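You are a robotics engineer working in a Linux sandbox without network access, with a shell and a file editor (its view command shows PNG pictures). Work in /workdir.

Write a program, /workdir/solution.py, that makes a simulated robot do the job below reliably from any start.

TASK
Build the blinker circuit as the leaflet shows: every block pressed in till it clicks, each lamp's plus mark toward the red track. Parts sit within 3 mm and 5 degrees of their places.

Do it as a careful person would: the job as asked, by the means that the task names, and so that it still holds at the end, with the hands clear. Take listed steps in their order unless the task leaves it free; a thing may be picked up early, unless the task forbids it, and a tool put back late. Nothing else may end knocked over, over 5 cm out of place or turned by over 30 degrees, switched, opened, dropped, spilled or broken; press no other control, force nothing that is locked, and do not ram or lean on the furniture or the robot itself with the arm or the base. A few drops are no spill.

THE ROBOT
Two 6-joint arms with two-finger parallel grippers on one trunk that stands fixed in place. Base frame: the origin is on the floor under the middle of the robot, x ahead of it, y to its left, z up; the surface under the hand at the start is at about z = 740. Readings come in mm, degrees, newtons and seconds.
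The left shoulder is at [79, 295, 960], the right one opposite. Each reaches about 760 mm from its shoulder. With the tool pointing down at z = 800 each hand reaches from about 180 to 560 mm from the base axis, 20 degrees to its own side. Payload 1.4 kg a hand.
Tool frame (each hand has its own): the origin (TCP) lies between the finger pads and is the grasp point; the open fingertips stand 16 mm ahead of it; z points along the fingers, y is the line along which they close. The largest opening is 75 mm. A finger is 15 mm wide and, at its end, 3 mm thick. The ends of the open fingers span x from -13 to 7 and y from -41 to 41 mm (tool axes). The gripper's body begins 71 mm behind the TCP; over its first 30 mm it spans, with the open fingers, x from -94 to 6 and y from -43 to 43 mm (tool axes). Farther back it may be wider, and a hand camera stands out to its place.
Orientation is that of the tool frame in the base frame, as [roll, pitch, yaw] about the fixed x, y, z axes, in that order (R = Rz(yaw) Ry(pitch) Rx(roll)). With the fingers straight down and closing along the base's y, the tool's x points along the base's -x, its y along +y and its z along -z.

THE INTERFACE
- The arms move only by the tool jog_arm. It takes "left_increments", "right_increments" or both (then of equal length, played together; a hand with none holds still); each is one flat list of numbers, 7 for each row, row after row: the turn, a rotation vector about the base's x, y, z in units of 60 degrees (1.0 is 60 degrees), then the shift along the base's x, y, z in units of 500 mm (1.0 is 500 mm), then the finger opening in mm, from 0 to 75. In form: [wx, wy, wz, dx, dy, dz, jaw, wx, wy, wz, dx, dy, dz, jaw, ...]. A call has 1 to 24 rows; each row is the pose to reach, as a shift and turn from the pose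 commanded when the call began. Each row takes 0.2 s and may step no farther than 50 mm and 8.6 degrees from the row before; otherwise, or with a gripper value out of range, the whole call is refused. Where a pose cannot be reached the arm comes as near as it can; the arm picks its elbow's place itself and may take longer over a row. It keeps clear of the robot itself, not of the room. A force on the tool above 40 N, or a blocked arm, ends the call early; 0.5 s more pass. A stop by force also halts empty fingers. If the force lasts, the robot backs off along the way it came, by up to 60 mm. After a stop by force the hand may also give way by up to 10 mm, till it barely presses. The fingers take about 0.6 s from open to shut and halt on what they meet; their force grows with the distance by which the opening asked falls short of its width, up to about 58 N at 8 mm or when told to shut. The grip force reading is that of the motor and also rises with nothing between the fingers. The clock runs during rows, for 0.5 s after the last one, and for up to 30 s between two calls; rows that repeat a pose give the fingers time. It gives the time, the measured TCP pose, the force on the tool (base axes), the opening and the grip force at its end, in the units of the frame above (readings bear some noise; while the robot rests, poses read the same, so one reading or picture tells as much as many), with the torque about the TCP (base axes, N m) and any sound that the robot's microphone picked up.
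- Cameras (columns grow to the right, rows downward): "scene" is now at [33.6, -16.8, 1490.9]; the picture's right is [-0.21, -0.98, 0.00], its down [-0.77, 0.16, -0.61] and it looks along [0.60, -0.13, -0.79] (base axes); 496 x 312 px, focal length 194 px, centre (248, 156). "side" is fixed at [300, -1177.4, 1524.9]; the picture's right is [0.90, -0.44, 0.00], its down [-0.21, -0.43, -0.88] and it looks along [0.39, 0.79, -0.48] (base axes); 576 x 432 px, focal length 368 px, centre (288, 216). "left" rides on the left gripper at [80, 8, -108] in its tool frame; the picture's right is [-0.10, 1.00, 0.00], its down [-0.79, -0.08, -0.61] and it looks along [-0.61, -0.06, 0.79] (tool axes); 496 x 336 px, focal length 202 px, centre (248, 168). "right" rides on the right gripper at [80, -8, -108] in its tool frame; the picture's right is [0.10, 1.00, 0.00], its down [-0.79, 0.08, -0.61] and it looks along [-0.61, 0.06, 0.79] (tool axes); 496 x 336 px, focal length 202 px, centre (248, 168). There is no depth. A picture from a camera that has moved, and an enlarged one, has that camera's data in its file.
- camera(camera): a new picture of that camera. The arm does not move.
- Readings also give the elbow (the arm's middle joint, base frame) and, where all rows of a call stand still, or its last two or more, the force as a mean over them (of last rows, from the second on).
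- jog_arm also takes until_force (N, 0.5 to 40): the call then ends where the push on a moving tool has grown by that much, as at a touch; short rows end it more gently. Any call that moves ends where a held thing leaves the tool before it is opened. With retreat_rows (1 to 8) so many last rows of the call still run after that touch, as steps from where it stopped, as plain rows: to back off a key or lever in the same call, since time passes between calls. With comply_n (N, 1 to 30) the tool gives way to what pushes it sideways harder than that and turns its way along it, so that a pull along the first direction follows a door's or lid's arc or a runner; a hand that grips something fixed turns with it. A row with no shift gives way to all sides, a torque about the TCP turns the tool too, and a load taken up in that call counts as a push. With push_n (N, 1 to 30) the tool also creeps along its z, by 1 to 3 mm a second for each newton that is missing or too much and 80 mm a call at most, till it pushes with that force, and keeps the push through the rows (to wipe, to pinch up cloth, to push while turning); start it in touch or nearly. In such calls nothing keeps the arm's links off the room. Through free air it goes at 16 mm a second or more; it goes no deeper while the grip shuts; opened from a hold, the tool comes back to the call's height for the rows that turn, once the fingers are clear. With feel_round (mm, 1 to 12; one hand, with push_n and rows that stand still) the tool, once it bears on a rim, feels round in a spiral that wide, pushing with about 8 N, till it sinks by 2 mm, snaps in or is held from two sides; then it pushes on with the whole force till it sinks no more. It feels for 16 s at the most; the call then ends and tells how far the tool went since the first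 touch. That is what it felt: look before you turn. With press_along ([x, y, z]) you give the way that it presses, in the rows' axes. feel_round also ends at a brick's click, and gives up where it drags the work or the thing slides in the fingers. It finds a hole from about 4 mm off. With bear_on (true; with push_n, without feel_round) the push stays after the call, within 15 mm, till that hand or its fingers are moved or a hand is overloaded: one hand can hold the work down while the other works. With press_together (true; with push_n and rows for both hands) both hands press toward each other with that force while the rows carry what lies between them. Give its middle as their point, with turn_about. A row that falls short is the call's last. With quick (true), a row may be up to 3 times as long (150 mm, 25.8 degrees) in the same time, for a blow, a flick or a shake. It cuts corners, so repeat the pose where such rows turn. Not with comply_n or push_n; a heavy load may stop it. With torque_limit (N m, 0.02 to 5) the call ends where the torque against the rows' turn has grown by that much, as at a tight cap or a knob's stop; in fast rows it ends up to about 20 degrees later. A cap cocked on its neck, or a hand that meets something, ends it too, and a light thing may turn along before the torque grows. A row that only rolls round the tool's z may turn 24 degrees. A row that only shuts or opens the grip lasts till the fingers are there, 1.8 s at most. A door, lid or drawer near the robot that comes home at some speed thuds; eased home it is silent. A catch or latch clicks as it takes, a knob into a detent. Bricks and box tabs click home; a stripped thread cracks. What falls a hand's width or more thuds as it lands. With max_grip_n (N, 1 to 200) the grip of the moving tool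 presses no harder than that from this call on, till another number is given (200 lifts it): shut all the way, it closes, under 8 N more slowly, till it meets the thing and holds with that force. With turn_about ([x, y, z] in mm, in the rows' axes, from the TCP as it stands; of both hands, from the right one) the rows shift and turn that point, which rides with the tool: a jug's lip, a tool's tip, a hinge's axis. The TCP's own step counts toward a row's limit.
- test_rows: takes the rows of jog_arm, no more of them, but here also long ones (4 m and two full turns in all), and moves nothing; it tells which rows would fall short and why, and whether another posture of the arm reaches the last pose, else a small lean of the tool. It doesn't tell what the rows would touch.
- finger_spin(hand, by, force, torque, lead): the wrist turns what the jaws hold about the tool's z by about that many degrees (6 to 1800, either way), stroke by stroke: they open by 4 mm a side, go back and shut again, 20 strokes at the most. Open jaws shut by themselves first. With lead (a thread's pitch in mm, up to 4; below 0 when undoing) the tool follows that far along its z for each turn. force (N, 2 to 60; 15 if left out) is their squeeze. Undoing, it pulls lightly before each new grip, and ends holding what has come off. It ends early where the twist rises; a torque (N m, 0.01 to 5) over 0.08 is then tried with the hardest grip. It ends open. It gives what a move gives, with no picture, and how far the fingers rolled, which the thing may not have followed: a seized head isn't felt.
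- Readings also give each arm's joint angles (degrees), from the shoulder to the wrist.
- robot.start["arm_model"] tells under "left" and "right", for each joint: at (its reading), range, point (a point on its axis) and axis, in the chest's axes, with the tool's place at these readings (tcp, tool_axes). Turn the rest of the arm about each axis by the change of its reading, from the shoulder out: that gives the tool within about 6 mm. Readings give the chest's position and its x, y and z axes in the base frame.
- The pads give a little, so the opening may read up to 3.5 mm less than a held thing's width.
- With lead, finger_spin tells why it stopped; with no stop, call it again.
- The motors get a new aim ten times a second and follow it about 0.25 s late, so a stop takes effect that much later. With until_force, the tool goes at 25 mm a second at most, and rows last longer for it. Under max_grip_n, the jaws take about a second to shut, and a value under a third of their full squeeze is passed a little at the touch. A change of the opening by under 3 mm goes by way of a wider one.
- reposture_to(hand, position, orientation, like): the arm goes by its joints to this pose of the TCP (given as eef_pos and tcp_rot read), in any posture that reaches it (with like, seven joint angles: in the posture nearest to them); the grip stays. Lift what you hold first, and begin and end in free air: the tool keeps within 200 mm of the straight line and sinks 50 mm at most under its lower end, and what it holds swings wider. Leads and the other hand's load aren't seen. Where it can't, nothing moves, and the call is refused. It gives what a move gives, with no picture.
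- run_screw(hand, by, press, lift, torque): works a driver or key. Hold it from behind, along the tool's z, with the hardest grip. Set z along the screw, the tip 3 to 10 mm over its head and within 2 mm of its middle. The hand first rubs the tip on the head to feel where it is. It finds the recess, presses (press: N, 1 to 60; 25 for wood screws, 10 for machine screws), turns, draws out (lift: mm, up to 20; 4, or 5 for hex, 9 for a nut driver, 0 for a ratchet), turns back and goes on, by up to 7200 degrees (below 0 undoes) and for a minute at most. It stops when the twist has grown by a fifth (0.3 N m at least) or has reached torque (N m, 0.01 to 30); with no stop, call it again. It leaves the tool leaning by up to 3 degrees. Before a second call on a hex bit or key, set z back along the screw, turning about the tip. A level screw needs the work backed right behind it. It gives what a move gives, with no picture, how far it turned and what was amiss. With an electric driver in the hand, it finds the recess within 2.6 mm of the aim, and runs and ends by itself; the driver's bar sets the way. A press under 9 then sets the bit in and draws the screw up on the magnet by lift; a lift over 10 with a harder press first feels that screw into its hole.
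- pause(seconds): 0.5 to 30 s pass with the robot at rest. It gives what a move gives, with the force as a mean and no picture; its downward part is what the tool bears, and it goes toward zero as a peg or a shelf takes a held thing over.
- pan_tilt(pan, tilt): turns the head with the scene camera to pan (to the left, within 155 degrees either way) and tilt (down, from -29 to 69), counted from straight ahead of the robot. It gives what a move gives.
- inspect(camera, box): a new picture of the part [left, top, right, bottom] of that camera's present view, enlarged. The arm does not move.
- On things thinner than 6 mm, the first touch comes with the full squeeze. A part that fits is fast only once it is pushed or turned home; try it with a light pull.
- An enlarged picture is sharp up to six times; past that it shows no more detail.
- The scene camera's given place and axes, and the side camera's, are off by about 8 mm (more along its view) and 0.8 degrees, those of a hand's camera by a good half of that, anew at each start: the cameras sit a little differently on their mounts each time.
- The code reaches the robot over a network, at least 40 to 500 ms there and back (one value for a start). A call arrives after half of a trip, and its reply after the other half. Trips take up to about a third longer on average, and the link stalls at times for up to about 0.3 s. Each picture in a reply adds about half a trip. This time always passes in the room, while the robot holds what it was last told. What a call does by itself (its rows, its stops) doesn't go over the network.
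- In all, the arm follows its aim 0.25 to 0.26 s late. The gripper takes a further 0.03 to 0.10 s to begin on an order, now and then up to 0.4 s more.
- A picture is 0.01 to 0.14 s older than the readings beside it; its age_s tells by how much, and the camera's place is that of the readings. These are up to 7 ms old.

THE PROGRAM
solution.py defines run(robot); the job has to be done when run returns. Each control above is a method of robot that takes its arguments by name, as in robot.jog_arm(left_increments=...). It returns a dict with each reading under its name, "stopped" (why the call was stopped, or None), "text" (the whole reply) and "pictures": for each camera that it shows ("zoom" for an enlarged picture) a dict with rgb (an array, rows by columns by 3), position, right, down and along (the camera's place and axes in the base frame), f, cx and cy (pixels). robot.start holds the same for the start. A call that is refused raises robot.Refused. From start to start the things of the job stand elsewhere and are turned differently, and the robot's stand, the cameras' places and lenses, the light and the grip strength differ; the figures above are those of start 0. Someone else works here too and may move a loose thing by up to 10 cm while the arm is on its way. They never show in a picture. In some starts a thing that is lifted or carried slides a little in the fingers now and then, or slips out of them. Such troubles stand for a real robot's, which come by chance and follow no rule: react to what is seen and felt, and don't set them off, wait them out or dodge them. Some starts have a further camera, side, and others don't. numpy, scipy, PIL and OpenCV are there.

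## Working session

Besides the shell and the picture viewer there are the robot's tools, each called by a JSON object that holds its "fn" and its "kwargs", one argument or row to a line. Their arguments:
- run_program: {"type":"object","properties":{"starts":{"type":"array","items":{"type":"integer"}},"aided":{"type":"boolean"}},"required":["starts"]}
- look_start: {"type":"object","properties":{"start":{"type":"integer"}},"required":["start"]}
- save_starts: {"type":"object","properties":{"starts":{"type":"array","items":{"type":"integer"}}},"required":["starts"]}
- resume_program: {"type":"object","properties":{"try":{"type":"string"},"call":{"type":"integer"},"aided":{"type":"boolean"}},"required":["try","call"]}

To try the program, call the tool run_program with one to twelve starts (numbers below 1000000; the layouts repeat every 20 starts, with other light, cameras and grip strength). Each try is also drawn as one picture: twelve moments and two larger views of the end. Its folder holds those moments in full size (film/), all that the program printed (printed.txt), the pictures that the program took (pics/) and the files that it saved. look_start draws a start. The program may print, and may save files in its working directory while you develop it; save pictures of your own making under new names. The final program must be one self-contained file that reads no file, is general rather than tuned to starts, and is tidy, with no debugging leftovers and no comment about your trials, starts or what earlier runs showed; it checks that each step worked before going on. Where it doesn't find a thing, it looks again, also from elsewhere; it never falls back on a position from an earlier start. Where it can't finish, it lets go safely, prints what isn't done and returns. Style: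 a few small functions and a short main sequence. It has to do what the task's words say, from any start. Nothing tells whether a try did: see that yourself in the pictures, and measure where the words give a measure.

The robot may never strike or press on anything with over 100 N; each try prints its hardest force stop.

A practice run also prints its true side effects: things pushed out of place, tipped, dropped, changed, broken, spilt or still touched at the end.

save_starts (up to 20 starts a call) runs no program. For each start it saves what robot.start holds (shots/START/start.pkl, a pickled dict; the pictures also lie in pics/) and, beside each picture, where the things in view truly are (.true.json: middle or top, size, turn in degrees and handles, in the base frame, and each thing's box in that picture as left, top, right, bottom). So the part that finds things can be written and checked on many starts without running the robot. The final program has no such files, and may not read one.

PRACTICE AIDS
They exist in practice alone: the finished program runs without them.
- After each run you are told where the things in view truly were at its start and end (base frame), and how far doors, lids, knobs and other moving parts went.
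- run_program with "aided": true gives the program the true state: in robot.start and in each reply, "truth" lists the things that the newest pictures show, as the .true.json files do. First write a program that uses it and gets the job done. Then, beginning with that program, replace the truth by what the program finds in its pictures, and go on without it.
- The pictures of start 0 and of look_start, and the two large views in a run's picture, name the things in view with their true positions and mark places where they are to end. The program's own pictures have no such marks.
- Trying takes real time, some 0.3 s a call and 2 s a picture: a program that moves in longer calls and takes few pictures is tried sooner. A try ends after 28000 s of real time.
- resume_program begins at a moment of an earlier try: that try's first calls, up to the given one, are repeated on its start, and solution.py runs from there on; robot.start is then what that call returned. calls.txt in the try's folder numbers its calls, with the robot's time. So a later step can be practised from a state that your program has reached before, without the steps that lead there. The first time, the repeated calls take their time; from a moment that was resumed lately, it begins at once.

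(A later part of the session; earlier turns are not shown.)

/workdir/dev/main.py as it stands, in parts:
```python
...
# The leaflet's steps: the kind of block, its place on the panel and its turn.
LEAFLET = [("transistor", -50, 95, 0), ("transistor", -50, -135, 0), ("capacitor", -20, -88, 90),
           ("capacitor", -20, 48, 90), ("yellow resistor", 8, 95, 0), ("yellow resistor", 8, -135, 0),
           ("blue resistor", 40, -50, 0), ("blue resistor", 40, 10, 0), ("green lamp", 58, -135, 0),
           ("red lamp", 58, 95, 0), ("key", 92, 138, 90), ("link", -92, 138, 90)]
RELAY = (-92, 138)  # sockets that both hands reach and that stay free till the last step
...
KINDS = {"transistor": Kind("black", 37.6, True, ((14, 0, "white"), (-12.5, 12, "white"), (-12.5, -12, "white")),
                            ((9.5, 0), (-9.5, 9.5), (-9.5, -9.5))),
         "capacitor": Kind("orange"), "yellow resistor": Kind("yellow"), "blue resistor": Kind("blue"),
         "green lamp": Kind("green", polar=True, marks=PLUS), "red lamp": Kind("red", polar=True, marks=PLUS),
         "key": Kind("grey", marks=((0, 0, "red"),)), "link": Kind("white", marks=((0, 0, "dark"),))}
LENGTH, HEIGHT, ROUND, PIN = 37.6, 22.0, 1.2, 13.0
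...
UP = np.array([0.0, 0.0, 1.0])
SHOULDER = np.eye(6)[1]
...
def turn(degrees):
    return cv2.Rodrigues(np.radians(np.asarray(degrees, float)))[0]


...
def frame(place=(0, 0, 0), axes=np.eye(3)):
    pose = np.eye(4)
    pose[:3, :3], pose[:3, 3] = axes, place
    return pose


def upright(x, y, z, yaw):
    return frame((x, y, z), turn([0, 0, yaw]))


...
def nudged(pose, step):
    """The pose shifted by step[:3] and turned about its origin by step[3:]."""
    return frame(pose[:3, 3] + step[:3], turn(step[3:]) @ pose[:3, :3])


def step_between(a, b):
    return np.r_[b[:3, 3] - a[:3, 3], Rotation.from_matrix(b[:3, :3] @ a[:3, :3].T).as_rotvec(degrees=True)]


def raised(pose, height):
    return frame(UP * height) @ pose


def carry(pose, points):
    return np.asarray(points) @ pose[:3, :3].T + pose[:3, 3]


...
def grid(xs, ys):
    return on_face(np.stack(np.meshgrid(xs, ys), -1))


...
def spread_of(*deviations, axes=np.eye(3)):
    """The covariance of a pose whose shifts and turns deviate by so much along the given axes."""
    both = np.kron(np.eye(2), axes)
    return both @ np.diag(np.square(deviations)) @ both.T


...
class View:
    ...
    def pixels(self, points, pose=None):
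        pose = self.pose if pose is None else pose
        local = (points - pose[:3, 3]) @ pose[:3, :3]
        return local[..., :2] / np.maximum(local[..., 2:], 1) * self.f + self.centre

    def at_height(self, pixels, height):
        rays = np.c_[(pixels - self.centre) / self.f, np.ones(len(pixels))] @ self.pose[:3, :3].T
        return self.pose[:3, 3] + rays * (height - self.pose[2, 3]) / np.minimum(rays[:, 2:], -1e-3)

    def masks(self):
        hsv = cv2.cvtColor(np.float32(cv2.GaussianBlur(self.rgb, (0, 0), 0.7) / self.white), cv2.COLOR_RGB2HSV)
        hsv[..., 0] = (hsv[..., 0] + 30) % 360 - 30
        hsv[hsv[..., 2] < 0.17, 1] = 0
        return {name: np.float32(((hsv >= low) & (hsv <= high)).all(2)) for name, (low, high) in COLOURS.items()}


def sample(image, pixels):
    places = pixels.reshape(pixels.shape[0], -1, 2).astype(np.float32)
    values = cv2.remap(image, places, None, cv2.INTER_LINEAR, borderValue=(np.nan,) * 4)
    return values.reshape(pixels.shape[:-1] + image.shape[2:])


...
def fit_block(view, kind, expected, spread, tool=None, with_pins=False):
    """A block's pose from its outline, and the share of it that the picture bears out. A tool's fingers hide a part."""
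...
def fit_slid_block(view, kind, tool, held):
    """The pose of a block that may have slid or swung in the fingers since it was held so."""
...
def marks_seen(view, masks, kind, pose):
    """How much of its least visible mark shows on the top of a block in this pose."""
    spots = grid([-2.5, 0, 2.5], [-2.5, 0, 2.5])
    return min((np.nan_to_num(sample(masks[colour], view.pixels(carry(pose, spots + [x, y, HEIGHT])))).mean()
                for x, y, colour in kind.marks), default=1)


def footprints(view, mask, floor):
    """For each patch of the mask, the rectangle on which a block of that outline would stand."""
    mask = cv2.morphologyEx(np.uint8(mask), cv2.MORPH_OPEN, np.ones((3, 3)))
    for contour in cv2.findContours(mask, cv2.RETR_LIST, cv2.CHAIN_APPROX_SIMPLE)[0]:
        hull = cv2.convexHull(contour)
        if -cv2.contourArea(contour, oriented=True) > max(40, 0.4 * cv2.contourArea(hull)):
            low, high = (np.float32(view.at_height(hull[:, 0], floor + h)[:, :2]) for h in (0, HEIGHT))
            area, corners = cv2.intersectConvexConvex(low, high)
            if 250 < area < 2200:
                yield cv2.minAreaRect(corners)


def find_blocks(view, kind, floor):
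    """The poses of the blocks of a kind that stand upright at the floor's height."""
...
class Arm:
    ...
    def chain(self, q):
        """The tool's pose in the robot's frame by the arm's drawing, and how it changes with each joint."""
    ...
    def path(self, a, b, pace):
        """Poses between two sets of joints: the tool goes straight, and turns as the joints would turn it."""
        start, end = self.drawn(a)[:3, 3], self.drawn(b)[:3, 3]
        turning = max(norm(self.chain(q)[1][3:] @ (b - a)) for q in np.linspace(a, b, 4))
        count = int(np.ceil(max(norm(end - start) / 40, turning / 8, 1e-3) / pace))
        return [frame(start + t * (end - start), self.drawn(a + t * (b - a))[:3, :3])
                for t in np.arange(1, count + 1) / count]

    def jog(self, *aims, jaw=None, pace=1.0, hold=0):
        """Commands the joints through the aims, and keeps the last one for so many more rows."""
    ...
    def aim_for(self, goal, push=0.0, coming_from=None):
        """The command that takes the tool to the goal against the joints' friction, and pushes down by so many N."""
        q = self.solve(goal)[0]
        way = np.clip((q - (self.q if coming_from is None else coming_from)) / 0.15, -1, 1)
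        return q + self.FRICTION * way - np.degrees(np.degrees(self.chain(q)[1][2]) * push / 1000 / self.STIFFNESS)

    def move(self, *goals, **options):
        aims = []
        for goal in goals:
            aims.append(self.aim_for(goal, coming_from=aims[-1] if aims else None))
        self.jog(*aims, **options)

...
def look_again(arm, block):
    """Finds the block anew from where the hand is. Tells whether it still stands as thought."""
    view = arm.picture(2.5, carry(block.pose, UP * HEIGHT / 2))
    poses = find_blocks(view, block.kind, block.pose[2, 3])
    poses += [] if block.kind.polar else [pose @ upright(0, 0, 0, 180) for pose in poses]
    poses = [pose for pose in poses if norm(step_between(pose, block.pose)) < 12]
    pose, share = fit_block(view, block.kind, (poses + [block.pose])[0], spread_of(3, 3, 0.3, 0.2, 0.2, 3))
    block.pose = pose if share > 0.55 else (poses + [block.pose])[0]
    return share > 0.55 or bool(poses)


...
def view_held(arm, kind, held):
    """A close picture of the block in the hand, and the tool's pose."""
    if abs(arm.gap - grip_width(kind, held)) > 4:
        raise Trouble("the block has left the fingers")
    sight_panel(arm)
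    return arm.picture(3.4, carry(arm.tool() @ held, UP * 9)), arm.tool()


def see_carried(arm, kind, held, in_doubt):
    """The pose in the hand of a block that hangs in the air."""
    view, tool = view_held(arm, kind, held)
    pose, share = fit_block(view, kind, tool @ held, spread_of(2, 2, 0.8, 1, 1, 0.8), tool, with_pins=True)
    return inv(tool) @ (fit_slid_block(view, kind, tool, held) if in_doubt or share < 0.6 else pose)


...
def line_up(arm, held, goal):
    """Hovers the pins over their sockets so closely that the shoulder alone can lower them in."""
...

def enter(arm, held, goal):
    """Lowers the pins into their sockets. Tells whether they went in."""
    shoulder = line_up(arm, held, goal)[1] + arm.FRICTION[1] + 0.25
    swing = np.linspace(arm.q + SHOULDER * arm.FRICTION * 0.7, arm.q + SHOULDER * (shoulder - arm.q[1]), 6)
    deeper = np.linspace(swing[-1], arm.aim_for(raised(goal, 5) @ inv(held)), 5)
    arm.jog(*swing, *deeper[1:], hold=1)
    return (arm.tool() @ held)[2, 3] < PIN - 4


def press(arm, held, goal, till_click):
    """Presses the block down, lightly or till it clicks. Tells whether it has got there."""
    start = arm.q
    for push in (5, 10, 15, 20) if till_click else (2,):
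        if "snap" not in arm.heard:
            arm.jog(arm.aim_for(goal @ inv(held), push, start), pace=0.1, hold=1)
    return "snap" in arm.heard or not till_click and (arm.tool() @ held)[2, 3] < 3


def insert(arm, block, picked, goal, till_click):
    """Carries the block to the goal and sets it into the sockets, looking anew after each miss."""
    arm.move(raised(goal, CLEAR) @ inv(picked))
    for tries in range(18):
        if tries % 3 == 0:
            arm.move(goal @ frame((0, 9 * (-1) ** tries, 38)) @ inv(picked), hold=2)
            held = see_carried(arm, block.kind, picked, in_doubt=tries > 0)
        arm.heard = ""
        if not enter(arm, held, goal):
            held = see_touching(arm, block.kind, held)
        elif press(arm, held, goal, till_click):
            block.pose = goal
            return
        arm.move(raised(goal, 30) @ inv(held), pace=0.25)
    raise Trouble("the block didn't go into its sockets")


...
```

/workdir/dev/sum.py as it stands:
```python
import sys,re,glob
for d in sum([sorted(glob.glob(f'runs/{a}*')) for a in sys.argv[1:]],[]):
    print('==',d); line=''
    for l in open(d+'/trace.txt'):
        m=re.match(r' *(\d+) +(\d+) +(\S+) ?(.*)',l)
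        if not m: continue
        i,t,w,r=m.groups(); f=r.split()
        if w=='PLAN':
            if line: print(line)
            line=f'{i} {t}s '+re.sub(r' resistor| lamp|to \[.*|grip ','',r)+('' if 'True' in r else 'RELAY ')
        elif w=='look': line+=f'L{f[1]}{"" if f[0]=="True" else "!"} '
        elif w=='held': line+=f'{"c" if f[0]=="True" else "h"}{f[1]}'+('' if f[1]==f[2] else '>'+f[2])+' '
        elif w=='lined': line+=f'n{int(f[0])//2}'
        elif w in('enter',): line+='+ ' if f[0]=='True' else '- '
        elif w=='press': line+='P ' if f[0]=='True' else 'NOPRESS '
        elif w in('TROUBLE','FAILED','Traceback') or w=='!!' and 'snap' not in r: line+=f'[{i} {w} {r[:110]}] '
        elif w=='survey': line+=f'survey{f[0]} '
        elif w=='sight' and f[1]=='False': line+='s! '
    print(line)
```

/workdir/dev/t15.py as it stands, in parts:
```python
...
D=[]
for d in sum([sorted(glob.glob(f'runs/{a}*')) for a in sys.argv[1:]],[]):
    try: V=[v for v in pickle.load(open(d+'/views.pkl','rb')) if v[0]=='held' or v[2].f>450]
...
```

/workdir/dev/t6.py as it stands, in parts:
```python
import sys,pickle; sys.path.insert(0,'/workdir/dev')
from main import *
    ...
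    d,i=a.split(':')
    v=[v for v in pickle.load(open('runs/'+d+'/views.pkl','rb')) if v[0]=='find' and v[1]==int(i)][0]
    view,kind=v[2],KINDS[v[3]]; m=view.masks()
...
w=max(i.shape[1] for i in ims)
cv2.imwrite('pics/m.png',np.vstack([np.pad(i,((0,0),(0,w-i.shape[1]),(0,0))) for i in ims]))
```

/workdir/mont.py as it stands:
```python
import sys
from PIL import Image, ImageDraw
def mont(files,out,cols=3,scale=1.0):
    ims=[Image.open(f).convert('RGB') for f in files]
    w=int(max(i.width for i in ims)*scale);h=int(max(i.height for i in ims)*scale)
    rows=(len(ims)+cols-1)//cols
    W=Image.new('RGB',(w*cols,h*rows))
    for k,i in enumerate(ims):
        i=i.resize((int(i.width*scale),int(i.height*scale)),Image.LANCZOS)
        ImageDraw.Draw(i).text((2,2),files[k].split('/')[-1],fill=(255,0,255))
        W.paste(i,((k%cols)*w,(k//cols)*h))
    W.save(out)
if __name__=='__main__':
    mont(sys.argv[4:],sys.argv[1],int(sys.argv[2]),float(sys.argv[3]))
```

```bash
cd /workdir; cat dev/t6.py; cat > dev/t17.py <<'E'
import sys,pickle,glob; sys.path.insert(0,'/workdir/dev')
from main import *
import main as M, wrap
np.set_printoptions(precision=1,suppress=True,linewidth=200)
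TR={'transistor':[(70,235,0),(-90,-301,90)],'capacitor':[(-90,235,90),(70,-301,90)],'yellow resistor':[(-10,-235,0),(-90,301,90)],'blue resistor':[(-10,301,0),(70,-235,90)],'red lamp':[(-10,-301,0)],'green lamp':[(-10,235,90)],'key':[(-90,-235,90)],'link':[(70,301,90)]}
L=[]
for d in sum([sorted(glob.glob(f'runs/{a}*')) for a in sys.argv[1:]],[]):
  for v in pickle.load(open(d+'/views.pkl','rb')):
    if v[0]!='find' or v[2].f<450: continue
    _,i,view,name,floor=v; view.tone=np.sqrt(view.rgb)
    c=view.at_height(np.array([[248,168.]]),floor)[0]
    x,y,yaw=min(TR[name],key=lambda p:norm(c[:2]-p[:2])) if floor<-1 else (-92,138,90)
    L.append((d[5:],i,view,name,upright(x,y,floor,yaw)))
pickle.dump(L,open('/tmp/looks.pkl','wb'))
ims=[]
for d,i,view,name,P in L:
    kind=KINDS[name]; f=[q for q in find_blocks(view,kind,P[2,3]) if norm((q-P)[:3,3])<15]
    if f or (d[-2:]=='25' and i>360): continue
    m=view.masks()[kind.colour]; im=view.rgb[...,::-1].astype(np.uint8).copy(); cv2.drawContours(im,cv2.findContours(np.uint8(m),cv2.RETR_LIST,1)[0],-1,(255,0,255),1)
    cv2.putText(im,f'{d} {i} {name}',(5,20),0,.6,(0,0,255),2); ims.append(im)
print(len(L),len(ims)); ims=ims[:12]; ims+=[ims[0]*0]*(-len(ims)%3)
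cv2.imwrite('pics/m.png',np.vstack([np.hstack(ims[k:k+3]) for k in range(0,len(ims),3)]))
E
python3 dev/t17.py 019 021 022 023
```

```text
import sys,pickle; sys.path.insert(0,'/workdir/dev')
from main import *
import wrap
np.set_printoptions(precision=2,suppress=True,linewidth=200)
ims=[]
for a in sys.argv[1:]:
    d,i=a.split(':')
    v=[v for v in pickle.load(open('runs/'+d+'/views.pkl','rb')) if v[0]=='find' and v[1]==int(i)][0]
    view,kind=v[2],KINDS[v[3]]; m=view.masks()
    print(v[3],view.white,[ (np.round(a,1),np.round(b,1),round(c)) for a,b,c in footprints(view,m[kind.colour],v[4])],[wrap.p6(p) for p in find_blocks(view,kind,v[4])])
    ims.append(np.hstack([view.rgb[...,::-1].astype(np.uint8),cv2.cvtColor(np.uint8(m[kind.colour]*255),cv2.COLOR_GRAY2BGR)]))
w=max(i.shape[1] for i in ims)
cv2.imwrite('pics/m.png',np.vstack([np.pad(i,((0,0),(0,w-i.shape[1]),(0,0))) for i in ims]))
67 6
```

View /workdir/pics/m.png

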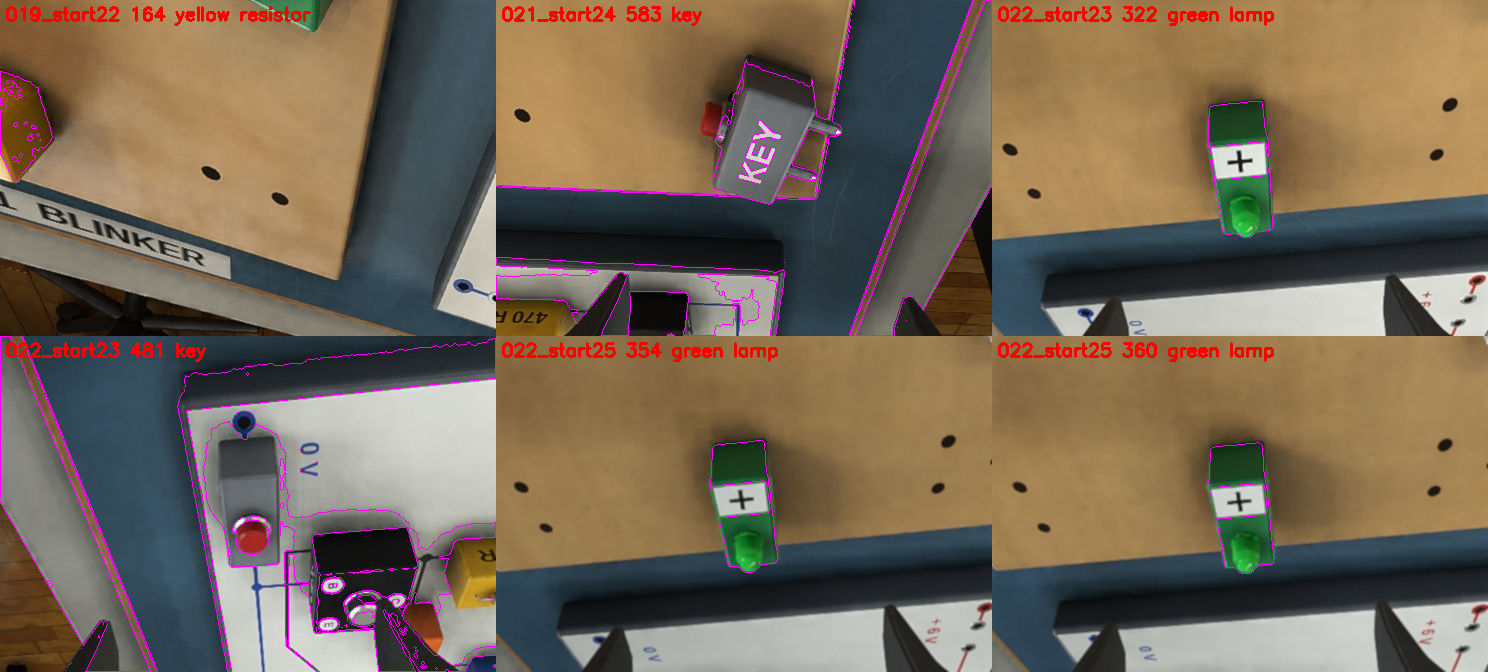

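```bash
cd /workdir; cat > dev/t18.py <<'E'
import sys,pickle,glob; sys.path.insert(0,'/workdir/dev')
from main import *
np.set_printoptions(precision=1,suppress=True,linewidth=200)
rng=np.random.default_rng(0)
def top(view,masks,kind,pose):
    pts=grid(np.linspace(-16,16,9),np.linspace(-0.4,0.4,5)*kind.width)+UP*HEIGHT
    return np.nan_to_num(sample(masks[kind.colour],view.pixels(carry(pose,pts)))).mean()
rows={}
for d,i,view,name,P in pickle.load(open('/tmp/looks.pkl','rb')):
    kind=KINDS[name]; masks=view.masks(); sp=spread_of(3,3,.3,.2,.2,3)
    if kind.polar: P=max((P,P@upright(0,0,0,180)),key=lambda p:marks_seen(view,masks,kind,p))
    p,s=fit_block(view,kind,nudged(P,np.r_[rng.uniform(-2,2,2),0,0,0,1]),sp)
    neg=[]
    for a in np.arange(6):
        q,sq=fit_block(view,kind,nudged(P,np.r_[20*np.cos(a),20*np.sin(a),0,0,0,0]),sp); neg.append((min(top(view,masks,kind,q)/.4,marks_seen(view,masks,kind,q)/.12),top(view,masks,kind,q),marks_seen(view,masks,kind,q)))
    rows.setdefault(name,[]).append(f'{s:.1f}/{top(view,masks,kind,p):.2f}/{marks_seen(view,masks,kind,p):.2f}({max(neg)[1]:.1f})d{norm((p-P)[:2,3]):.0f}')
for k,v in rows.items(): print(k,' '.join(v))
E
python3 dev/t18.py
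```

```text
transistor 0.8/0.83/0.67(0.8)d0 0.8/0.82/0.78(0.7)d1 0.8/0.83/0.58(0.7)d1 0.7/0.84/0.82(0.6)d1 0.8/0.84/0.69(0.7)d1 0.7/0.81/0.80(0.5)d1 0.8/0.83/0.72(0.7)d1 0.8/0.82/0.78(0.6)d0 0.7/0.79/0.65(0.7)d1 0.6/0.81/0.80(0.6)d0
capacitor 0.6/0.58/1.00(0.5)d1 0.7/0.62/1.00(0.5)d0 0.8/0.56/1.00(0.5)d0 0.7/0.62/1.00(0.5)d0 0.7/0.57/1.00(0.5)d1 0.7/0.62/1.00(0.5)d1 0.8/0.57/1.00(0.6)d0 0.6/0.62/1.00(0.5)d1 0.5/0.58/1.00(0.5)d1 0.4/0.60/1.00(0.4)d0
yellow resistor 0.7/0.85/1.00(0.5)d0 0.7/0.83/1.00(0.7)d0 0.2/0.00/1.00(0.1)d0 0.5/0.84/1.00(0.6)d2 0.8/0.83/1.00(0.7)d1 0.5/0.84/1.00(0.6)d4 0.6/0.83/1.00(0.7)d0 0.4/0.84/1.00(0.6)d1 0.4/0.82/1.00(0.7)d2
blue resistor 0.8/0.84/1.00(0.4)d2 0.9/0.82/1.00(0.7)d0 0.8/0.83/1.00(0.5)d2 0.6/0.81/1.00(0.7)d1 0.7/0.84/1.00(0.3)d2 0.8/0.82/1.00(0.7)d1 0.6/0.77/1.00(0.4)d1 0.6/0.77/1.00(0.7)d1 0.8/0.81/1.00(0.8)d1 0.4/0.78/1.00(0.8)d1
green lamp 0.6/0.67/0.56(0.4)d1 0.7/0.67/0.56(0.6)d0 0.5/0.67/0.67(0.4)d1 0.8/0.67/0.57(0.5)d0 0.5/0.67/0.56(0.5)d1 0.8/0.67/0.56(0.5)d1 0.3/0.67/0.67(0.4)d1 0.4/0.67/0.67(0.5)d1 0.5/0.67/0.67(0.5)d1 0.5/0.67/0.67(0.5)d0 0.4/0.67/0.67(0.5)d1 0.4/0.67/0.67(0.5)d1 0.5/0.67/0.67(0.4)d0
red lamp 0.8/0.67/0.59(0.4)d1 0.8/0.69/0.56(0.2)d0 0.7/0.67/0.58(0.7)d1 0.8/0.67/0.56(0.2)d0 0.7/0.67/0.60(0.4)d2 0.8/0.67/0.56(0.2)d0
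key 0.7/0.79/0.78(0.6)d1 0.7/0.80/0.67(0.6)d1 0.3/0.79/0.00(0.6)d3 0.1/0.65/0.00(0.4)d3 0.7/0.80/0.70(0.6)d1 0.6/0.77/0.68(0.8)d0
link 0.5/0.84/0.33(0.4)d1 0.6/0.84/0.33(0.5)d3 0.4/0.84/0.33(0.4)d1
```

```bash
cd /workdir; cp dev/main.py dev/main_v2.py; python3 - <<'E'
s=open('dev/main.py').read()
def rep(a,b):
    global s
    assert s.count(a)==1,a
    s=s.replace(a,b)
rep('''def footprints(view''','''def top_fits(view, kind, pose):
    """Whether the top of a block in this pose shows its colour and its marks."""
    masks, top = view.masks(), grid(np.linspace(-16, 16, 9), np.linspace(-0.4, 0.4, 5) * kind.width) + UP * HEIGHT
    share = np.nan_to_num(sample(masks[kind.colour], view.pixels(carry(pose, top)))).mean()
    return share > 0.4 and marks_seen(view, masks, kind, pose) > 0.12


def footprints(view''')
rep('''    poses = [pose for pose in poses if norm(step_between(pose, block.pose)) < 12]
    pose, share = fit_block(view, block.kind, (poses + [block.pose])[0], spread_of(3, 3, 0.3, 0.2, 0.2, 3))
    block.pose = pose if share > 0.55 else (poses + [block.pose])[0]
    return share > 0.55 or bool(poses)
''','''    poses = [pose for pose in poses if norm(step_between(pose, block.pose)) < 20] + [block.pose]
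    block.pose = fit_block(view, block.kind, poses[0], spread_of(3, 3, 0.3, 0.2, 0.2, 3))[0]
    return top_fits(view, block.kind, block.pose)
''')
rep('''    """The pose in the hand of a block that hangs in the air."""
    view, tool = view_held(arm, kind, held)
    pose, share = fit_block(view, kind, tool @ held, spread_of(2, 2, 0.8, 1, 1, 0.8), tool, with_pins=True)
    return inv(tool) @ (fit_slid_block(view, kind, tool, held) if in_doubt or share < 0.6 else pose)
''','''    """The pose in the hand of a block that hangs in the air. Blur shrinks its outline: it is nearer than it seems."""
    view, tool = view_held(arm, kind, held)
    pose, share = fit_block(view, kind, tool @ held, spread_of(2, 2, 0.8, 1, 1, 0.8), tool, with_pins=True)
    if in_doubt or share < 0.6:
        pose = fit_slid_block(view, kind, tool, held)
    return inv(tool) @ frame(0.01 * (view.pose - pose)[:3, 3]) @ pose
''')
a=s.index('def enter('); b=s.index('def press(')
s=s[:a]+'''def enter(arm, held, goal):
    """Lowers the pins onto their sockets, wiggles the wrist and pushes lightly. Tells whether they went in."""
    q = line_up(arm, held, goal)
    low = arm.q + SHOULDER * (q - arm.q + arm.FRICTION - 3.2 / arm.chain(q)[1][2, 1])
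    swing = np.linspace(arm.q + SHOULDER * arm.FRICTION * 0.7, low, 8)
    wiggle = [low + np.r_[0, 0, 0, turn([0, 0, 72 * k])[:2, 0], 0] * (1.3 + 0.09 * k) for k in range(11)]
    deeper = np.linspace(low, arm.aim_for(raised(goal, 7) @ inv(held), push=3.5), 4)
    arm.jog(*swing, *wiggle, *deeper, hold=1)
    return (arm.tool() @ held)[2, 3] < PIN - 3.5


'''+s[b:]
rep('''    for tries in range(18):
        if tries % 3 == 0:
            arm.move(goal @ frame((0, 9 * (-1) ** tries, 38))''','''    for tries in range(21):
        if tries % 3 == 0:
            arm.move(goal @ frame((0, 9 * (-1) ** tries, 38))''')
open('dev/main.py','w').write(s)
E
cat > solution.py <<'E'
import sys; sys.path.insert(0,'/workdir/dev')
from wrap import run
E
cat dev/dry.py | head -30
```

```text
"kinematic dry run of path(): checks row limits"
import sys,pickle; sys.path.insert(0,'/workdir/dev')
from main import *
class R: start=pickle.load(open('/workdir/runs/019_start21/log.pkl','rb'))[0][2]
a=Arm(R,'left'); rng=np.random.default_rng(0); m=np.zeros(2); import time; t=time.time()
for i in range(100):
    qs=[a.solve(hand_pose((rng.uniform(330,500),rng.uniform(0,300),850),rng.uniform(-120,120),20),drawn=True)[0] for _ in range(2)]
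    P=[a.drawn(qs[0])]+a.path(*qs,1)
    S=np.array([step_between(p,q) for p,q in zip(P,P[1:])]); m=np.maximum(m,[norm(S[:,:3],axis=1).max(),norm(S[:,3:],axis=1).max()])
print(m,time.time()-t)
```

{"fn": "run_program", "kwargs": {
  "starts": [26,27]
}}

```text
start 26: the program ran to its end; ended at 755 s after 506 calls; force stops 0; side effects: none; picture: runs/024_start26/film.png
truly, at the start (base frame, mm): transistor block middle [496.0, 215.0, 774.0], turned -90.0 degrees; transistor block middle [336.0, -321.0, 774.0], turned 0.0 degrees; capacitor block middle [336.0, 215.0, 776.0], turned -90.0 degrees; capacitor block middle [496.0, -321.0, 776.0], turned -90.0 degrees; yellow resistor block middle [416.0, -255.0, 773.0], turned -90.0 degrees; yellow resistor block middle [336.0, 281.0, 773.0], turned 0.0 degrees; blue resistor block middle [416.0, 281.0, 773.0], turned -90.0 degrees; blue resistor block middle [496.0, -255.0, 773.0], turned 0.0 degrees; red lamp block middle [416.0, -321.0, 776.0], turned -90.0 degrees; green lamp block middle [416.0, 215.0, 776.0], turned 0.0 degrees; key block middle [336.0, -255.0, 774.0], turned -90.0 degrees; bridge block middle [496.0, 281.0, 770.0], turned -90.0 degrees; socket panel middle [426.0, -20.0, 762.0], turned -90.0 degrees; blue work board middle [416.0, -20.0, 753.0], turned -90.0 degrees; red banana plug middle [520.0, 360.0, 746.0], turned 94.0 degrees; red banana plug middle [520.0, 400.0, 746.0], turned 117.0 degrees
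truly, at the end (base frame, mm): transistor block middle [375.0, 75.0, 782.0], turned -90.0 degrees; transistor block middle [375.0, -155.0, 782.0], turned -90.0 degrees; capacitor block middle [405.0, 28.0, 784.0], turned -91.0 degrees; capacitor block middle [405.0, -108.0, 784.0], turned -90.0 degrees; yellow resistor block middle [433.0, -155.0, 781.0], turned -90.0 degrees; yellow resistor block middle [433.0, 75.0, 781.0], turned -90.0 degrees; blue resistor block middle [465.0, -10.0, 781.0], turned -90.0 degrees; blue resistor block middle [465.0, -70.0, 781.0], turned 90.0 degrees; red lamp block middle [483.0, 75.0, 784.0], turned -90.0 degrees; green lamp block middle [483.0, -155.0, 784.0], turned -90.0 degrees; key block middle [518.0, 118.0, 783.0], turned -91.0 degrees; bridge block middle [334.0, 118.0, 779.0], turned -91.0 degrees; knurled nut middle [519.0, -445.0, 757.0], turned 180.0 degrees; socket panel middle [425.0, -20.0, 762.0], turned -90.0 degrees; blue work board middle [416.0, -20.0, 753.0], turned -90.0 degrees; red patch lead middle [670.0, 380.0, 742.0]
All blocks have clicked in.
snaps 12 misses 4 troubles 0

start 27: the program ran to its end; ended at 916 s after 527 calls; force stops 0; side effects: none; picture: runs/024_start27/film.png
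truly, at the start (base frame, mm): transistor block middle [496.0, 215.0, 774.0], turned -90.0 degrees; transistor block middle [336.0, -321.0, 774.0], turned 0.0 degrees; capacitor block middle [336.0, 215.0, 776.0], turned -90.0 degrees; capacitor block middle [496.0, -321.0, 776.0], turned -90.0 degrees; yellow resistor block middle [416.0, -255.0, 773.0], turned -90.0 degrees; yellow resistor block middle [336.0, 281.0, 773.0], turned 0.0 degrees; blue resistor block middle [416.0, 281.0, 773.0], turned -90.0 degrees; blue resistor block middle [496.0, -255.0, 773.0], turned 0.0 degrees; red lamp block middle [416.0, -321.0, 776.0], turned -90.0 degrees; green lamp block middle [416.0, 215.0, 776.0], turned 0.0 degrees; key block middle [336.0, -255.0, 774.0], turned -90.0 degrees; bridge block middle [496.0, 281.0, 770.0], turned -90.0 degrees; socket panel middle [426.0, -20.0, 762.0], turned -90.0 degrees; blue work board middle [416.0, -20.0, 753.0], turned -90.0 degrees; red banana plug middle [520.0, 360.0, 746.0], turned 94.0 degrees; red banana plug middle [520.0, 400.0, 746.0], turned 117.0 degrees
truly, at the end (base frame, mm): transistor block middle [376.0, 75.0, 782.0], turned -90.0 degrees; transistor block middle [376.0, -155.0, 782.0], turned -90.0 degrees; capacitor block middle [406.0, 28.0, 784.0], turned -91.0 degrees; capacitor block middle [406.0, -108.0, 784.0], turned -90.0 degrees; yellow resistor block middle [434.0, -155.0, 781.0], turned -89.0 degrees; yellow resistor block middle [434.0, 75.0, 781.0], turned -90.0 degrees; blue resistor block middle [466.0, -10.0, 781.0], turned -89.0 degrees; blue resistor block middle [466.0, -70.0, 781.0], turned 91.0 degrees; red lamp block middle [484.0, 75.0, 784.0], turned -90.0 degrees; green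 lamp block middle [484.0, -155.0, 784.0], turned -89.0 degrees; key block middle [518.0, 118.0, 783.0], turned -90.0 degrees; bridge block middle [334.0, 118.0, 779.0], turned -90.0 degrees; knurled nut middle [519.0, -445.0, 757.0], turned -180.0 degrees; socket panel middle [426.0, -20.0, 762.0], turned -90.0 degrees; blue work board middle [416.0, -20.0, 753.0], turned -90.0 degrees; red patch lead middle [670.0, 380.0, 742.0]
All blocks have clicked in.
snaps 12 misses 7 troubles 0
```

```bash
cd /workdir; python3 dev/sum.py 024; ls runs/*/leaflet.png; grep -h " enter " runs/024_*/trace.txt | awk '{print $4,$0}' | cut -c1-90 | sort | awk '{$1="";print}' | grep False
```

```text
== runs/024_start26
survey6 survey12 
37 45s transistor left 0 L0.84 h0.84 n3+ P 
63 82s transistor right 0 L0.72 h0.8 n3+ P 
89 120s capacitor right 0 L0.64 h0.65 n5- c0.67 n7+ P 
136 194s capacitor left 180 L0.65 h0.71 n3+ P 
162 233s yellow left 0 s! L0.69 h0.87 n4+ P 
190 276s yellow right 0 L0.78 h0.73 n3+ P 
216 312s blue right 180 s! L0.69 h0.72 n2- c0.82 n3+ P 
248 360s blue left 0 s! L0.84 h0.9 n10+ P 
288 422s green left 180 RELAY L0.51 h0.68 n3+ P 
313 456s green right 0 L0.82 h0.78 n2- c0.79 n2+ P 
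345 504s red right 90 RELAY L0.31 h0.78 n3+ P 
370 542s red left 0 L0.72 h0.79 n3+ P 
396 581s key right 0 RELAY L0.68 h0.67 n3- c0.71 n4+ P 
434 641s key left 180 L0.64 h0.72 n12+ P 
479 716s link left 180 L0.76 h0.78 n4+ P 
== runs/024_start27
survey6 survey12 
37 54s transistor left 0 L0.92 h0.85 n4+ P 
65 101s transistor right 0 L0.69 h0.85 n3+ P 
91 146s capacitor right 0 L0.58 h0.76 n5+ P 
119 195s capacitor left 180 L0.68 h0.76 n5+ P 
149 248s yellow left 0 s! L0.7 h0.77 n2- c0.86 n1+ P 
179 300s yellow right 0 L0.64 h0.84 n5+ P 
209 351s blue right 180 s! L0.78 h0.75 n2+ P 
232 390s blue left 180 s! L0.88 h0.66 n3+ P 
258 432s green left 180 RELAY L0.68 h0.74 n3+ P 
283 472s green right 0 L0.81 h0.75 n4+ P 
311 523s red right 90 RELAY L0.29 h0.8 n1+ P 
332 558s red left 0 L0.78 h0.82 n2- c0.83 n1+ P 
361 610s key right 0 RELAY L0.65 h0.7 n9+ P 
399 681s key left 180 L0.71 h0.63 n10- c0.65 n5+ P 
452 781s link left 180 L0.62 h0.68 n3- c0.61 n3- c0.68 n5- c0.68 h0.73 n3- c0.74 n4+ P 
runs/021_start23/leaflet.png
runs/021_start24/leaflet.png
runs/022_start23/leaflet.png
runs/022_start25/leaflet.png
runs/023_start23/leaflet.png
runs/023_start25/leaflet.png
runs/024_start26/leaflet.png
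runs/024_start27/leaflet.png
 113 157 enter False [ 0.07 2.36 13.43 0.33 0.09 0.03] [0.5, -1.0, 10.1]
 168 283 enter False [ 0.29 -0.42 13.4 -0.5 -0.04 -0.13] [-3.0, 1.0, 8.7]
 233 338 enter False [ 0.36 0.57 13.32 0.34 -0.3 0.19] [-5.7, -2.8, 6.8]
 332 486 enter False [ 0.79 1.46 13.62 0.01 -0.42 0.26] [1.1, 1.5, 11.5]
 350 592 enter False [ 0.13 -0.23 13.26 -0.41 0.05 0.05] [-1.2, 0.6, 8.0]
 417 615 enter False [-1.85 3.23 14.37 0.5 -0.03 0.41] [-6.2, -5.3, 5.9]
 434 748 enter False [ 1.21 -0.4 13.2 -0.33 -0.21 0.02] [1.1, 1.3, 8.2]
 472 813 enter False [ 0.88 -1.83 13.78 -0.07 0.13 0.32] [0.9, 0.7, 13.7]
 482 832 enter False [ 0.58 -0.59 12.43 0.29 -0.1 -0.09] [-1.0, -0.2, 10.8]
 496 860 enter False [ 0.84 -0.75 12.72 0.06 -0.25 0.13] [0.2, -0.1, 10.6]
 509 883 enter False [-0.4 -0.22 11.49 -0.1 0.17 0.26] [-0.1, 0.0, 9.7]
```

View /workdir/runs/024_start26/film.png

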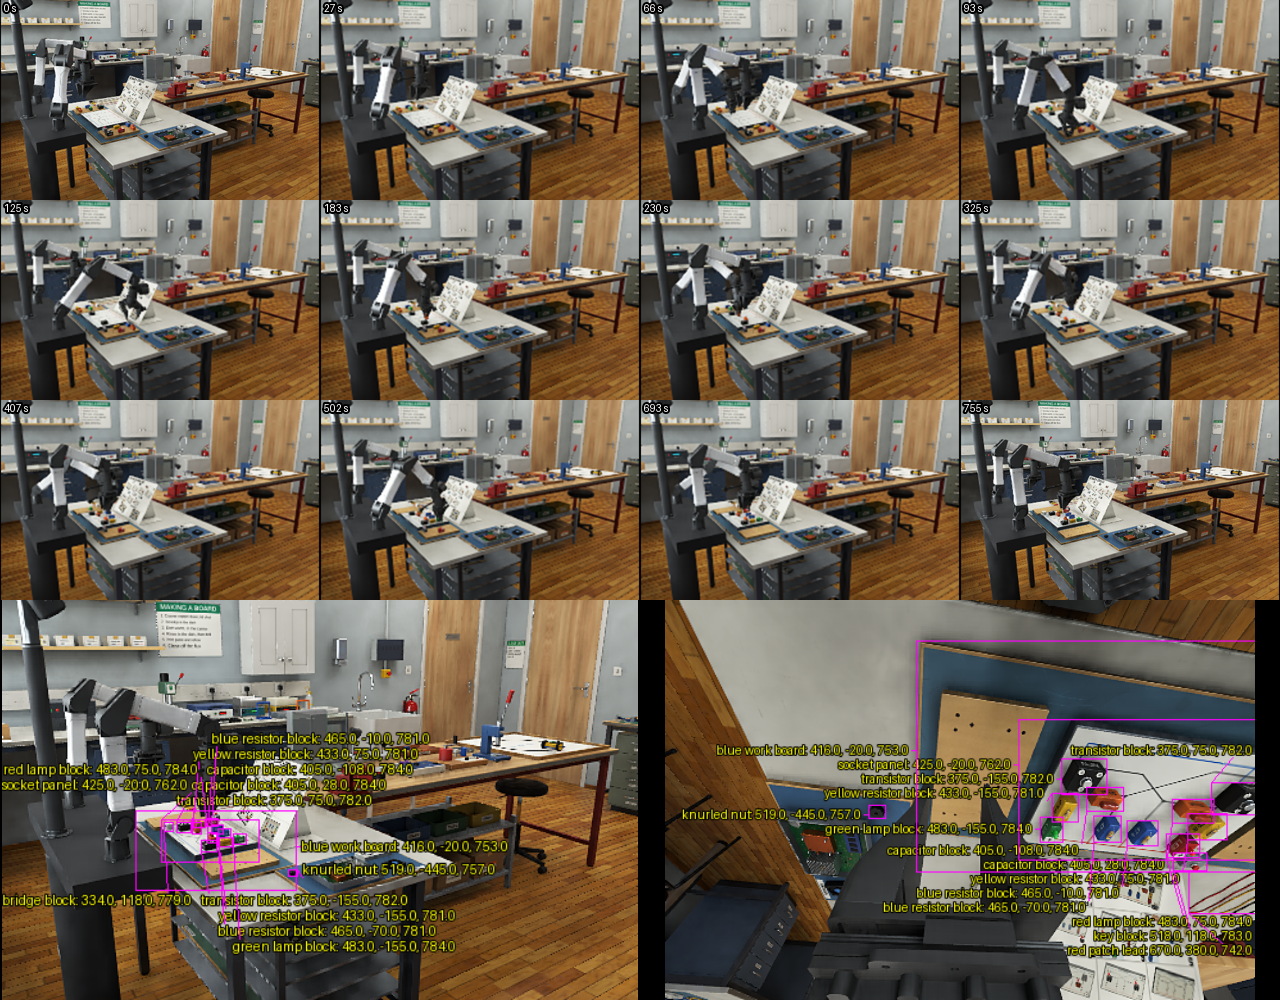

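```bash
cd /workdir; python3 mont.py pics/m.png 3 1 runs/022_start23/leaflet.png runs/021_start24/leaflet.png runs/022_start25/leaflet.png runs/024_start26/leaflet.png runs/024_start27/leaflet.png; python3 -c "
import cv2;print(cv2.imread('/workdir/pics/m.png').shape)"; ls pics | head -50
```

```text
(624, 1488, 3)
all_scene.png
m.png
```

View /workdir/pics/m.png

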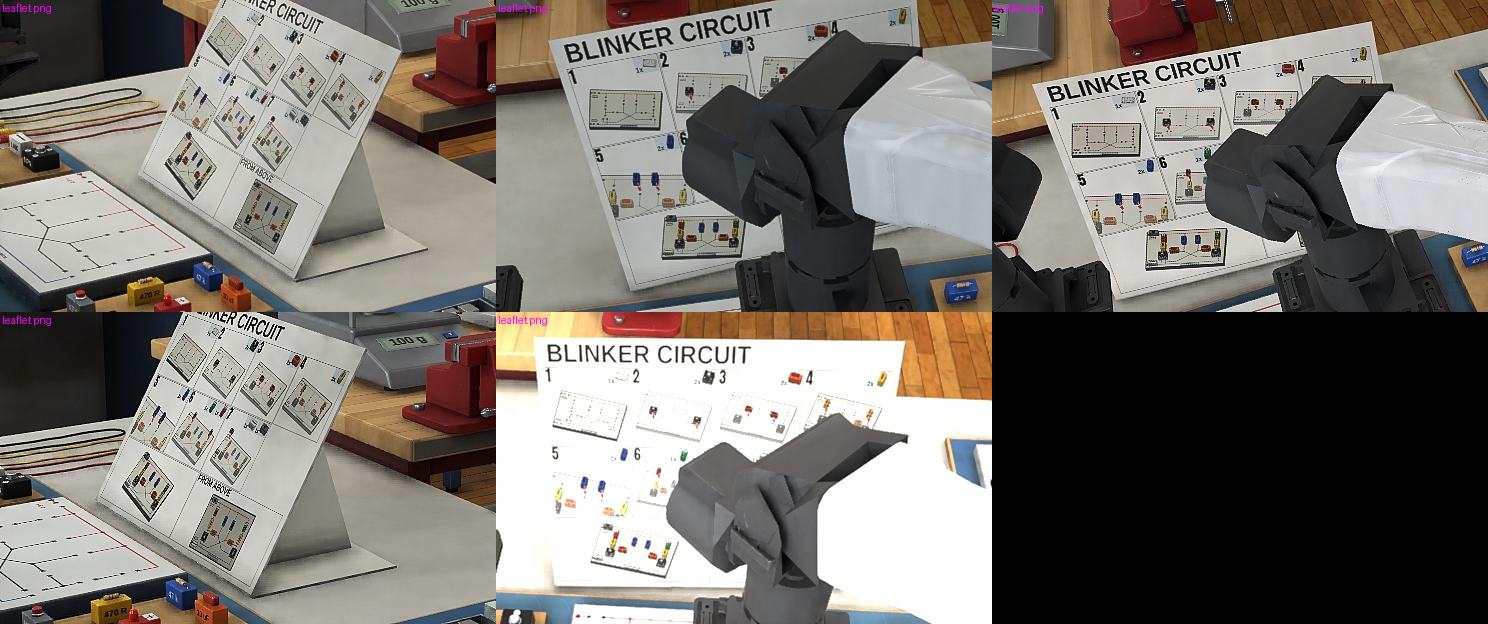

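```bash
cd /workdir; stat -c '%y %n' runs/024_start2*/log.pkl; sed -n '/PLAN link/,$p' runs/024_start27/trace.txt | grep -v sight | cut -c1-150; sed -n '/PLAN key left/,/PLAN link/p' runs/024_start26/trace.txt | cut -c1-120
```

```text
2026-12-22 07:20:40.304546396 +0000 runs/024_start26/log.pkl
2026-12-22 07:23:03.880552452 +0000 runs/024_start27/log.pkl
452   781 PLAN link left grip 180 to [-92. 138.  90.] (True,)
455   783  look True 0.62 [ 0.14  0.49  0.15  0.03 -0.02 -0.22]
461   792  picked 18.0 [ 1.21  0.    0.82  0.   -0.04  0.  ]
465   796  held False 0.68 0.68 [-0.19  0.69  2.27 -1.13  1.32  0.6 ] at [-100.38  139.87   40.56    0.47    1.83   90.9 ]
471   807  lined 6 [  0.22  -0.02 -12.3   -0.13  -0.22   0.23] h 19.0
472   813  enter False [ 0.88 -1.83 13.78 -0.07  0.13  0.32] [0.9, 0.7, 13.7]
474   813  held True 0.61 0.61 [-0.09 -0.92 -1.55  2.36  0.07  0.  ] at [-90.75 135.6   12.88   1.51  -1.65  90.53]
481   826  lined 6 [ -0.2    0.19 -12.3   -0.25   0.12   0.17] h 19.3
482   832  enter False [ 0.58 -0.59 12.43  0.29 -0.1  -0.09] [-1.0, -0.2, 10.8]
484   832  held True 0.68 0.68 [-0.02 -0.21 -0.17 -0.23 -0.41 -0.29] at [-91.35 137.2   12.96  -0.66  -0.45  89.61]
495   854  lined 10 [ -0.51  -0.15 -12.3   -0.05   0.25  -0.05] h 18.6
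496   860  enter False [ 0.84 -0.75 12.72  0.06 -0.25  0.13] [0.2, -0.1, 10.6]
498   860  held True 0.68 0.68 [-0.04 -0.37 -0.23 -0.29 -0.27 -0.2 ] at [-90.92 137.05  13.    -0.86  -0.2   89.87]
502   864  held False 0.73 0.73 [-0.26 -2.82 -0.84 -1.98  1.46 -0.64] at [-86.28 137.32  36.93   0.57   2.71  89.22]
508   877  lined 6 [  0.1   -0.16 -12.3    0.21   0.07  -0.38] h 17.1
509   883  enter False [-0.4  -0.22 11.49 -0.1   0.17  0.26] [-0.1, 0.0, 9.7]
511   883  held True 0.74 0.74 [-0.32  2.04  1.26  2.75 -0.66  0.43] at [-92.55 139.73  12.85   1.37  -2.54  90.65]
520   900  lined 8 [  0.3    0.11 -12.3   -0.26   0.35   0.13] h 17.7
521   906  enter True [-0.11  0.46  3.41  0.4  -0.12 -0.15] [0.8, -1.1, 2.9]
522   908 !! ['heard: snap']
522   908  press True [-0.39  0.26 -0.03  0.41 -0.   -0.15] [-1.2, -0.2, 8.9]
526   913 DONE link
434   641 PLAN key left grip 180 to [ 92. 138.  90.] (True,)
437   648  sight l True 182 [ 0.12 -0.35 -0.12 -0.07 -0.01  0.05] [208. 204. 194.]
438   648  look True 0.64 [-0.02  0.37 -0.25  0.12  0.11 -0.68]
444   656  picked 18.2 [-0.2   0.   -2.46  0.   -0.04  0.  ]
447   658  sight l True 52 [-1.37  0.32 -0.85  0.04  0.06  0.03] [195. 194. 186.]
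448   658  held False 0.72 0.72 [ 0.4   1.33  1.51 -1.11 -1.45  0.61] at [ 78.74 140.22  30.84  -1.15   0.21  90.54]
450   660  sight l True 80 [-0.12 -0.26  0.95 -0.01  0.09  0.04] [185. 182. 173.]
452   664  sight l True 80 [-0.19  0.42 -0.28  0.02 -0.03  0.03] [196. 194. 184.]
454   668  sight l True 80 [-0.03  0.03 -0.07  0.01 -0.    0.  ] [193. 191. 182.]
456   671  sight l True 81 [ 0.01  0.19 -0.11  0.02  0.03  0.03] [198. 195. 185.]
458   675  sight l True 78 [-0.11  0.01  0.13  0.02  0.05  0.03] [192. 190. 180.]
460   679  sight l True 75 [-0.35 -0.45 -0.17 -0.   -0.03 -0.11] [191. 188. 178.]
462   682  sight l True 76 [-0.34 -0.29  0.15  0.01  0.01 -0.06] [197. 195. 185.]
464   686  sight l True 80 [ 0.   -0.36 -0.03  0.01 -0.    0.01] [217. 214. 203.]
466   690  sight l True 80 [0.13 0.18 0.01 0.03 0.01 0.06] [201. 199. 189.]
468   693  sight l True 76 [ 0.01 -0.35 -0.15 -0.01 -0.05 -0.03] [190. 188. 179.]
470   697  sight l True 77 [ 0.34 -0.15  0.05 -0.   -0.02  0.04] [199. 197. 186.]
472   700  sight l True 79 [0.09 0.3  0.13 0.03 0.03 0.04] [203. 200. 190.]
473   704  lined 25 [ -2.25  -1.29 -12.27   0.34   1.56  -0.38] h 7.0
474   710  enter True [-0.36  1.2   2.04  0.13 -0.14 -0.2 ] [-5.7, 2.0, 1.0]
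475   711 !! ['heard: snap']
475   711  press True [ 1.2   0.65 -0.91 -0.   -0.28 -0.26] [-4.2, 2.7, 5.7]
479   716 DONE key
479   716 PLAN link left grip 180 to [-92. 138.  90.] (True,)
```

```bash
cd /workdir; cat dev/replay.py; python3 - <<'E'
import pickle,numpy as np
np.set_printoptions(precision=2,suppress=True,linewidth=200)
L=pickle.load(open('runs/024_start26/log.pkl','rb'))
for i in range(446,476):
    n,k,r=L[i]
    if n=='jog_arm':
        rows=np.reshape(k['left_increments'],(-1,7)); print(i,len(rows),r['left_eef_pos'],r['left_joint angles'],r['left_contact_force'],rows[-1,3:6]*500,rows[-1,:3]*60)
E
```

```text
import sys,os,pickle; sys.path.insert(0,'/workdir/dev')
import wrap
os.chdir(sys.argv[1]); log=pickle.load(open('log.pkl','rb'))
class Fake:
    replay=1; start=log[0][2]; Refused=type('Refused',(Exception,),{}); i=0
    def __getattr__(s,n):
        def f(**kw):
            s.i+=1; assert log[s.i][0]==n,(s.i,n,log[s.i][0]); return log[s.i][2]
        return f
wrap.run(Fake())
446 3 [506.8, 106.5, 835.6] [22.1, 43.8, 0.0, 76.8, 45.7, 72.4, -68.6] [8.0, -1.0, -1.2] [ -8.7   -5.02 -13.58] [ 0.39 -2.04  0.46]
449 6 [521.6, 104.9, 822.7] [21.9, 48.3, 0.0, 71.7, 46.6, 73.2, -69.1] [-7.0, 2.3, -1.2] [ 11.87   2.16 -32.03] [ 1.92  2.2  -1.  ]
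451 14 [523.9, 102.7, 823.3] [22.0, 48.3, 0.0, 71.7, 45.8, 73.2, -69.0] [-0.1, 0.7, -0.1] [ 1.15 -2.73  6.68] [-1.06 -0.97  0.6 ]
453 14 [521.5, 103.9, 821.2] [22.0, 48.3, 0.0, 72.2, 45.8, 73.2, -69.1] [-3.4, 0.6, -1.4] [-0.65 -0.51 -0.11] [-0.02  0.07 -0.06]
455 14 [520.3, 104.0, 817.6] [22.1, 48.3, 0.0, 73.0, 45.1, 73.2, -69.0] [-3.0, 0.4, -1.7] [-0.68  0.13 -1.65] [-0.01  0.02  0.01]
457 14 [520.7, 104.2, 814.3] [22.1, 48.4, 0.0, 73.6, 44.1, 73.4, -69.0] [0.3, 1.2, -0.2] [-2.09  0.3  -4.  ] [ 0.1   0.25 -0.03]
459 14 [520.7, 105.5, 811.4] [22.0, 48.5, 0.0, 74.3, 43.3, 73.5, -69.0] [1.8, -0.2, -0.3] [-1.91  0.77 -3.76] [ 0.21  0.25 -0.01]
461 14 [521.2, 105.4, 810.8] [21.9, 48.5, 0.0, 74.4, 43.0, 73.4, -69.0] [5.5, -1.7, -0.1] [-2.14  0.72 -3.  ] [-0.33  0.47  0.03]
463 14 [521.0, 105.5, 810.6] [21.9, 48.5, 0.0, 74.5, 43.0, 73.3, -69.0] [3.4, 0.8, 0.9] [-0.38  0.35 -0.83] [-0.02  0.16  0.03]
465 14 [520.6, 104.9, 810.3] [22.0, 48.5, 0.0, 74.5, 43.0, 73.3, -69.0] [3.1, -1.5, -0.5] [-0.72  0.26 -0.29] [-0.02  0.17  0.01]
467 14 [520.4, 106.1, 809.5] [21.9, 48.5, 0.0, 74.7, 42.8, 73.3, -69.1] [2.2, -0.7, -1.4] [-0.91  0.07 -0.18] [ 0.15  0.17 -0.05]
469 14 [520.0, 105.8, 809.6] [21.8, 48.4, 0.0, 74.7, 42.9, 73.1, -69.1] [-3.1, 1.4, -0.4] [-1.22  0.17 -0.67] [-0.29  0.28 -0.04]
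471 14 [520.0, 104.9, 810.0] [21.9, 48.5, 0.0, 74.6, 42.9, 73.1, -69.1] [0.5, 0.9, -0.2] [-0.76  0.33  0.08] [0.07 0.14 0.01]
473 14 [519.8, 105.7, 810.8] [21.9, 48.5, 0.0, 74.4, 43.3, 73.1, -69.1] [0.6, -0.3, -0.9] [-0.05  1.48 -0.39] [ 0.73 -0.06  0.06]
474 24 [518.9, 103.9, 805.0] [22.1, 49.8, 0.0, 73.2, 44.2, 72.9, -69.6] [-5.7, 2.0, 1.0] [ -5.57  -3.41 -17.71] [ 0.45  2.81 -1.3 ]
475 5 [520.3, 103.6, 802.0] [22.0, 50.2, 0.0, 73.2, 43.7, 72.9, -69.6] [-4.2, 2.7, 5.7] [  0.4    0.98 -12.55] [-0.05  0.19  1.21]
```

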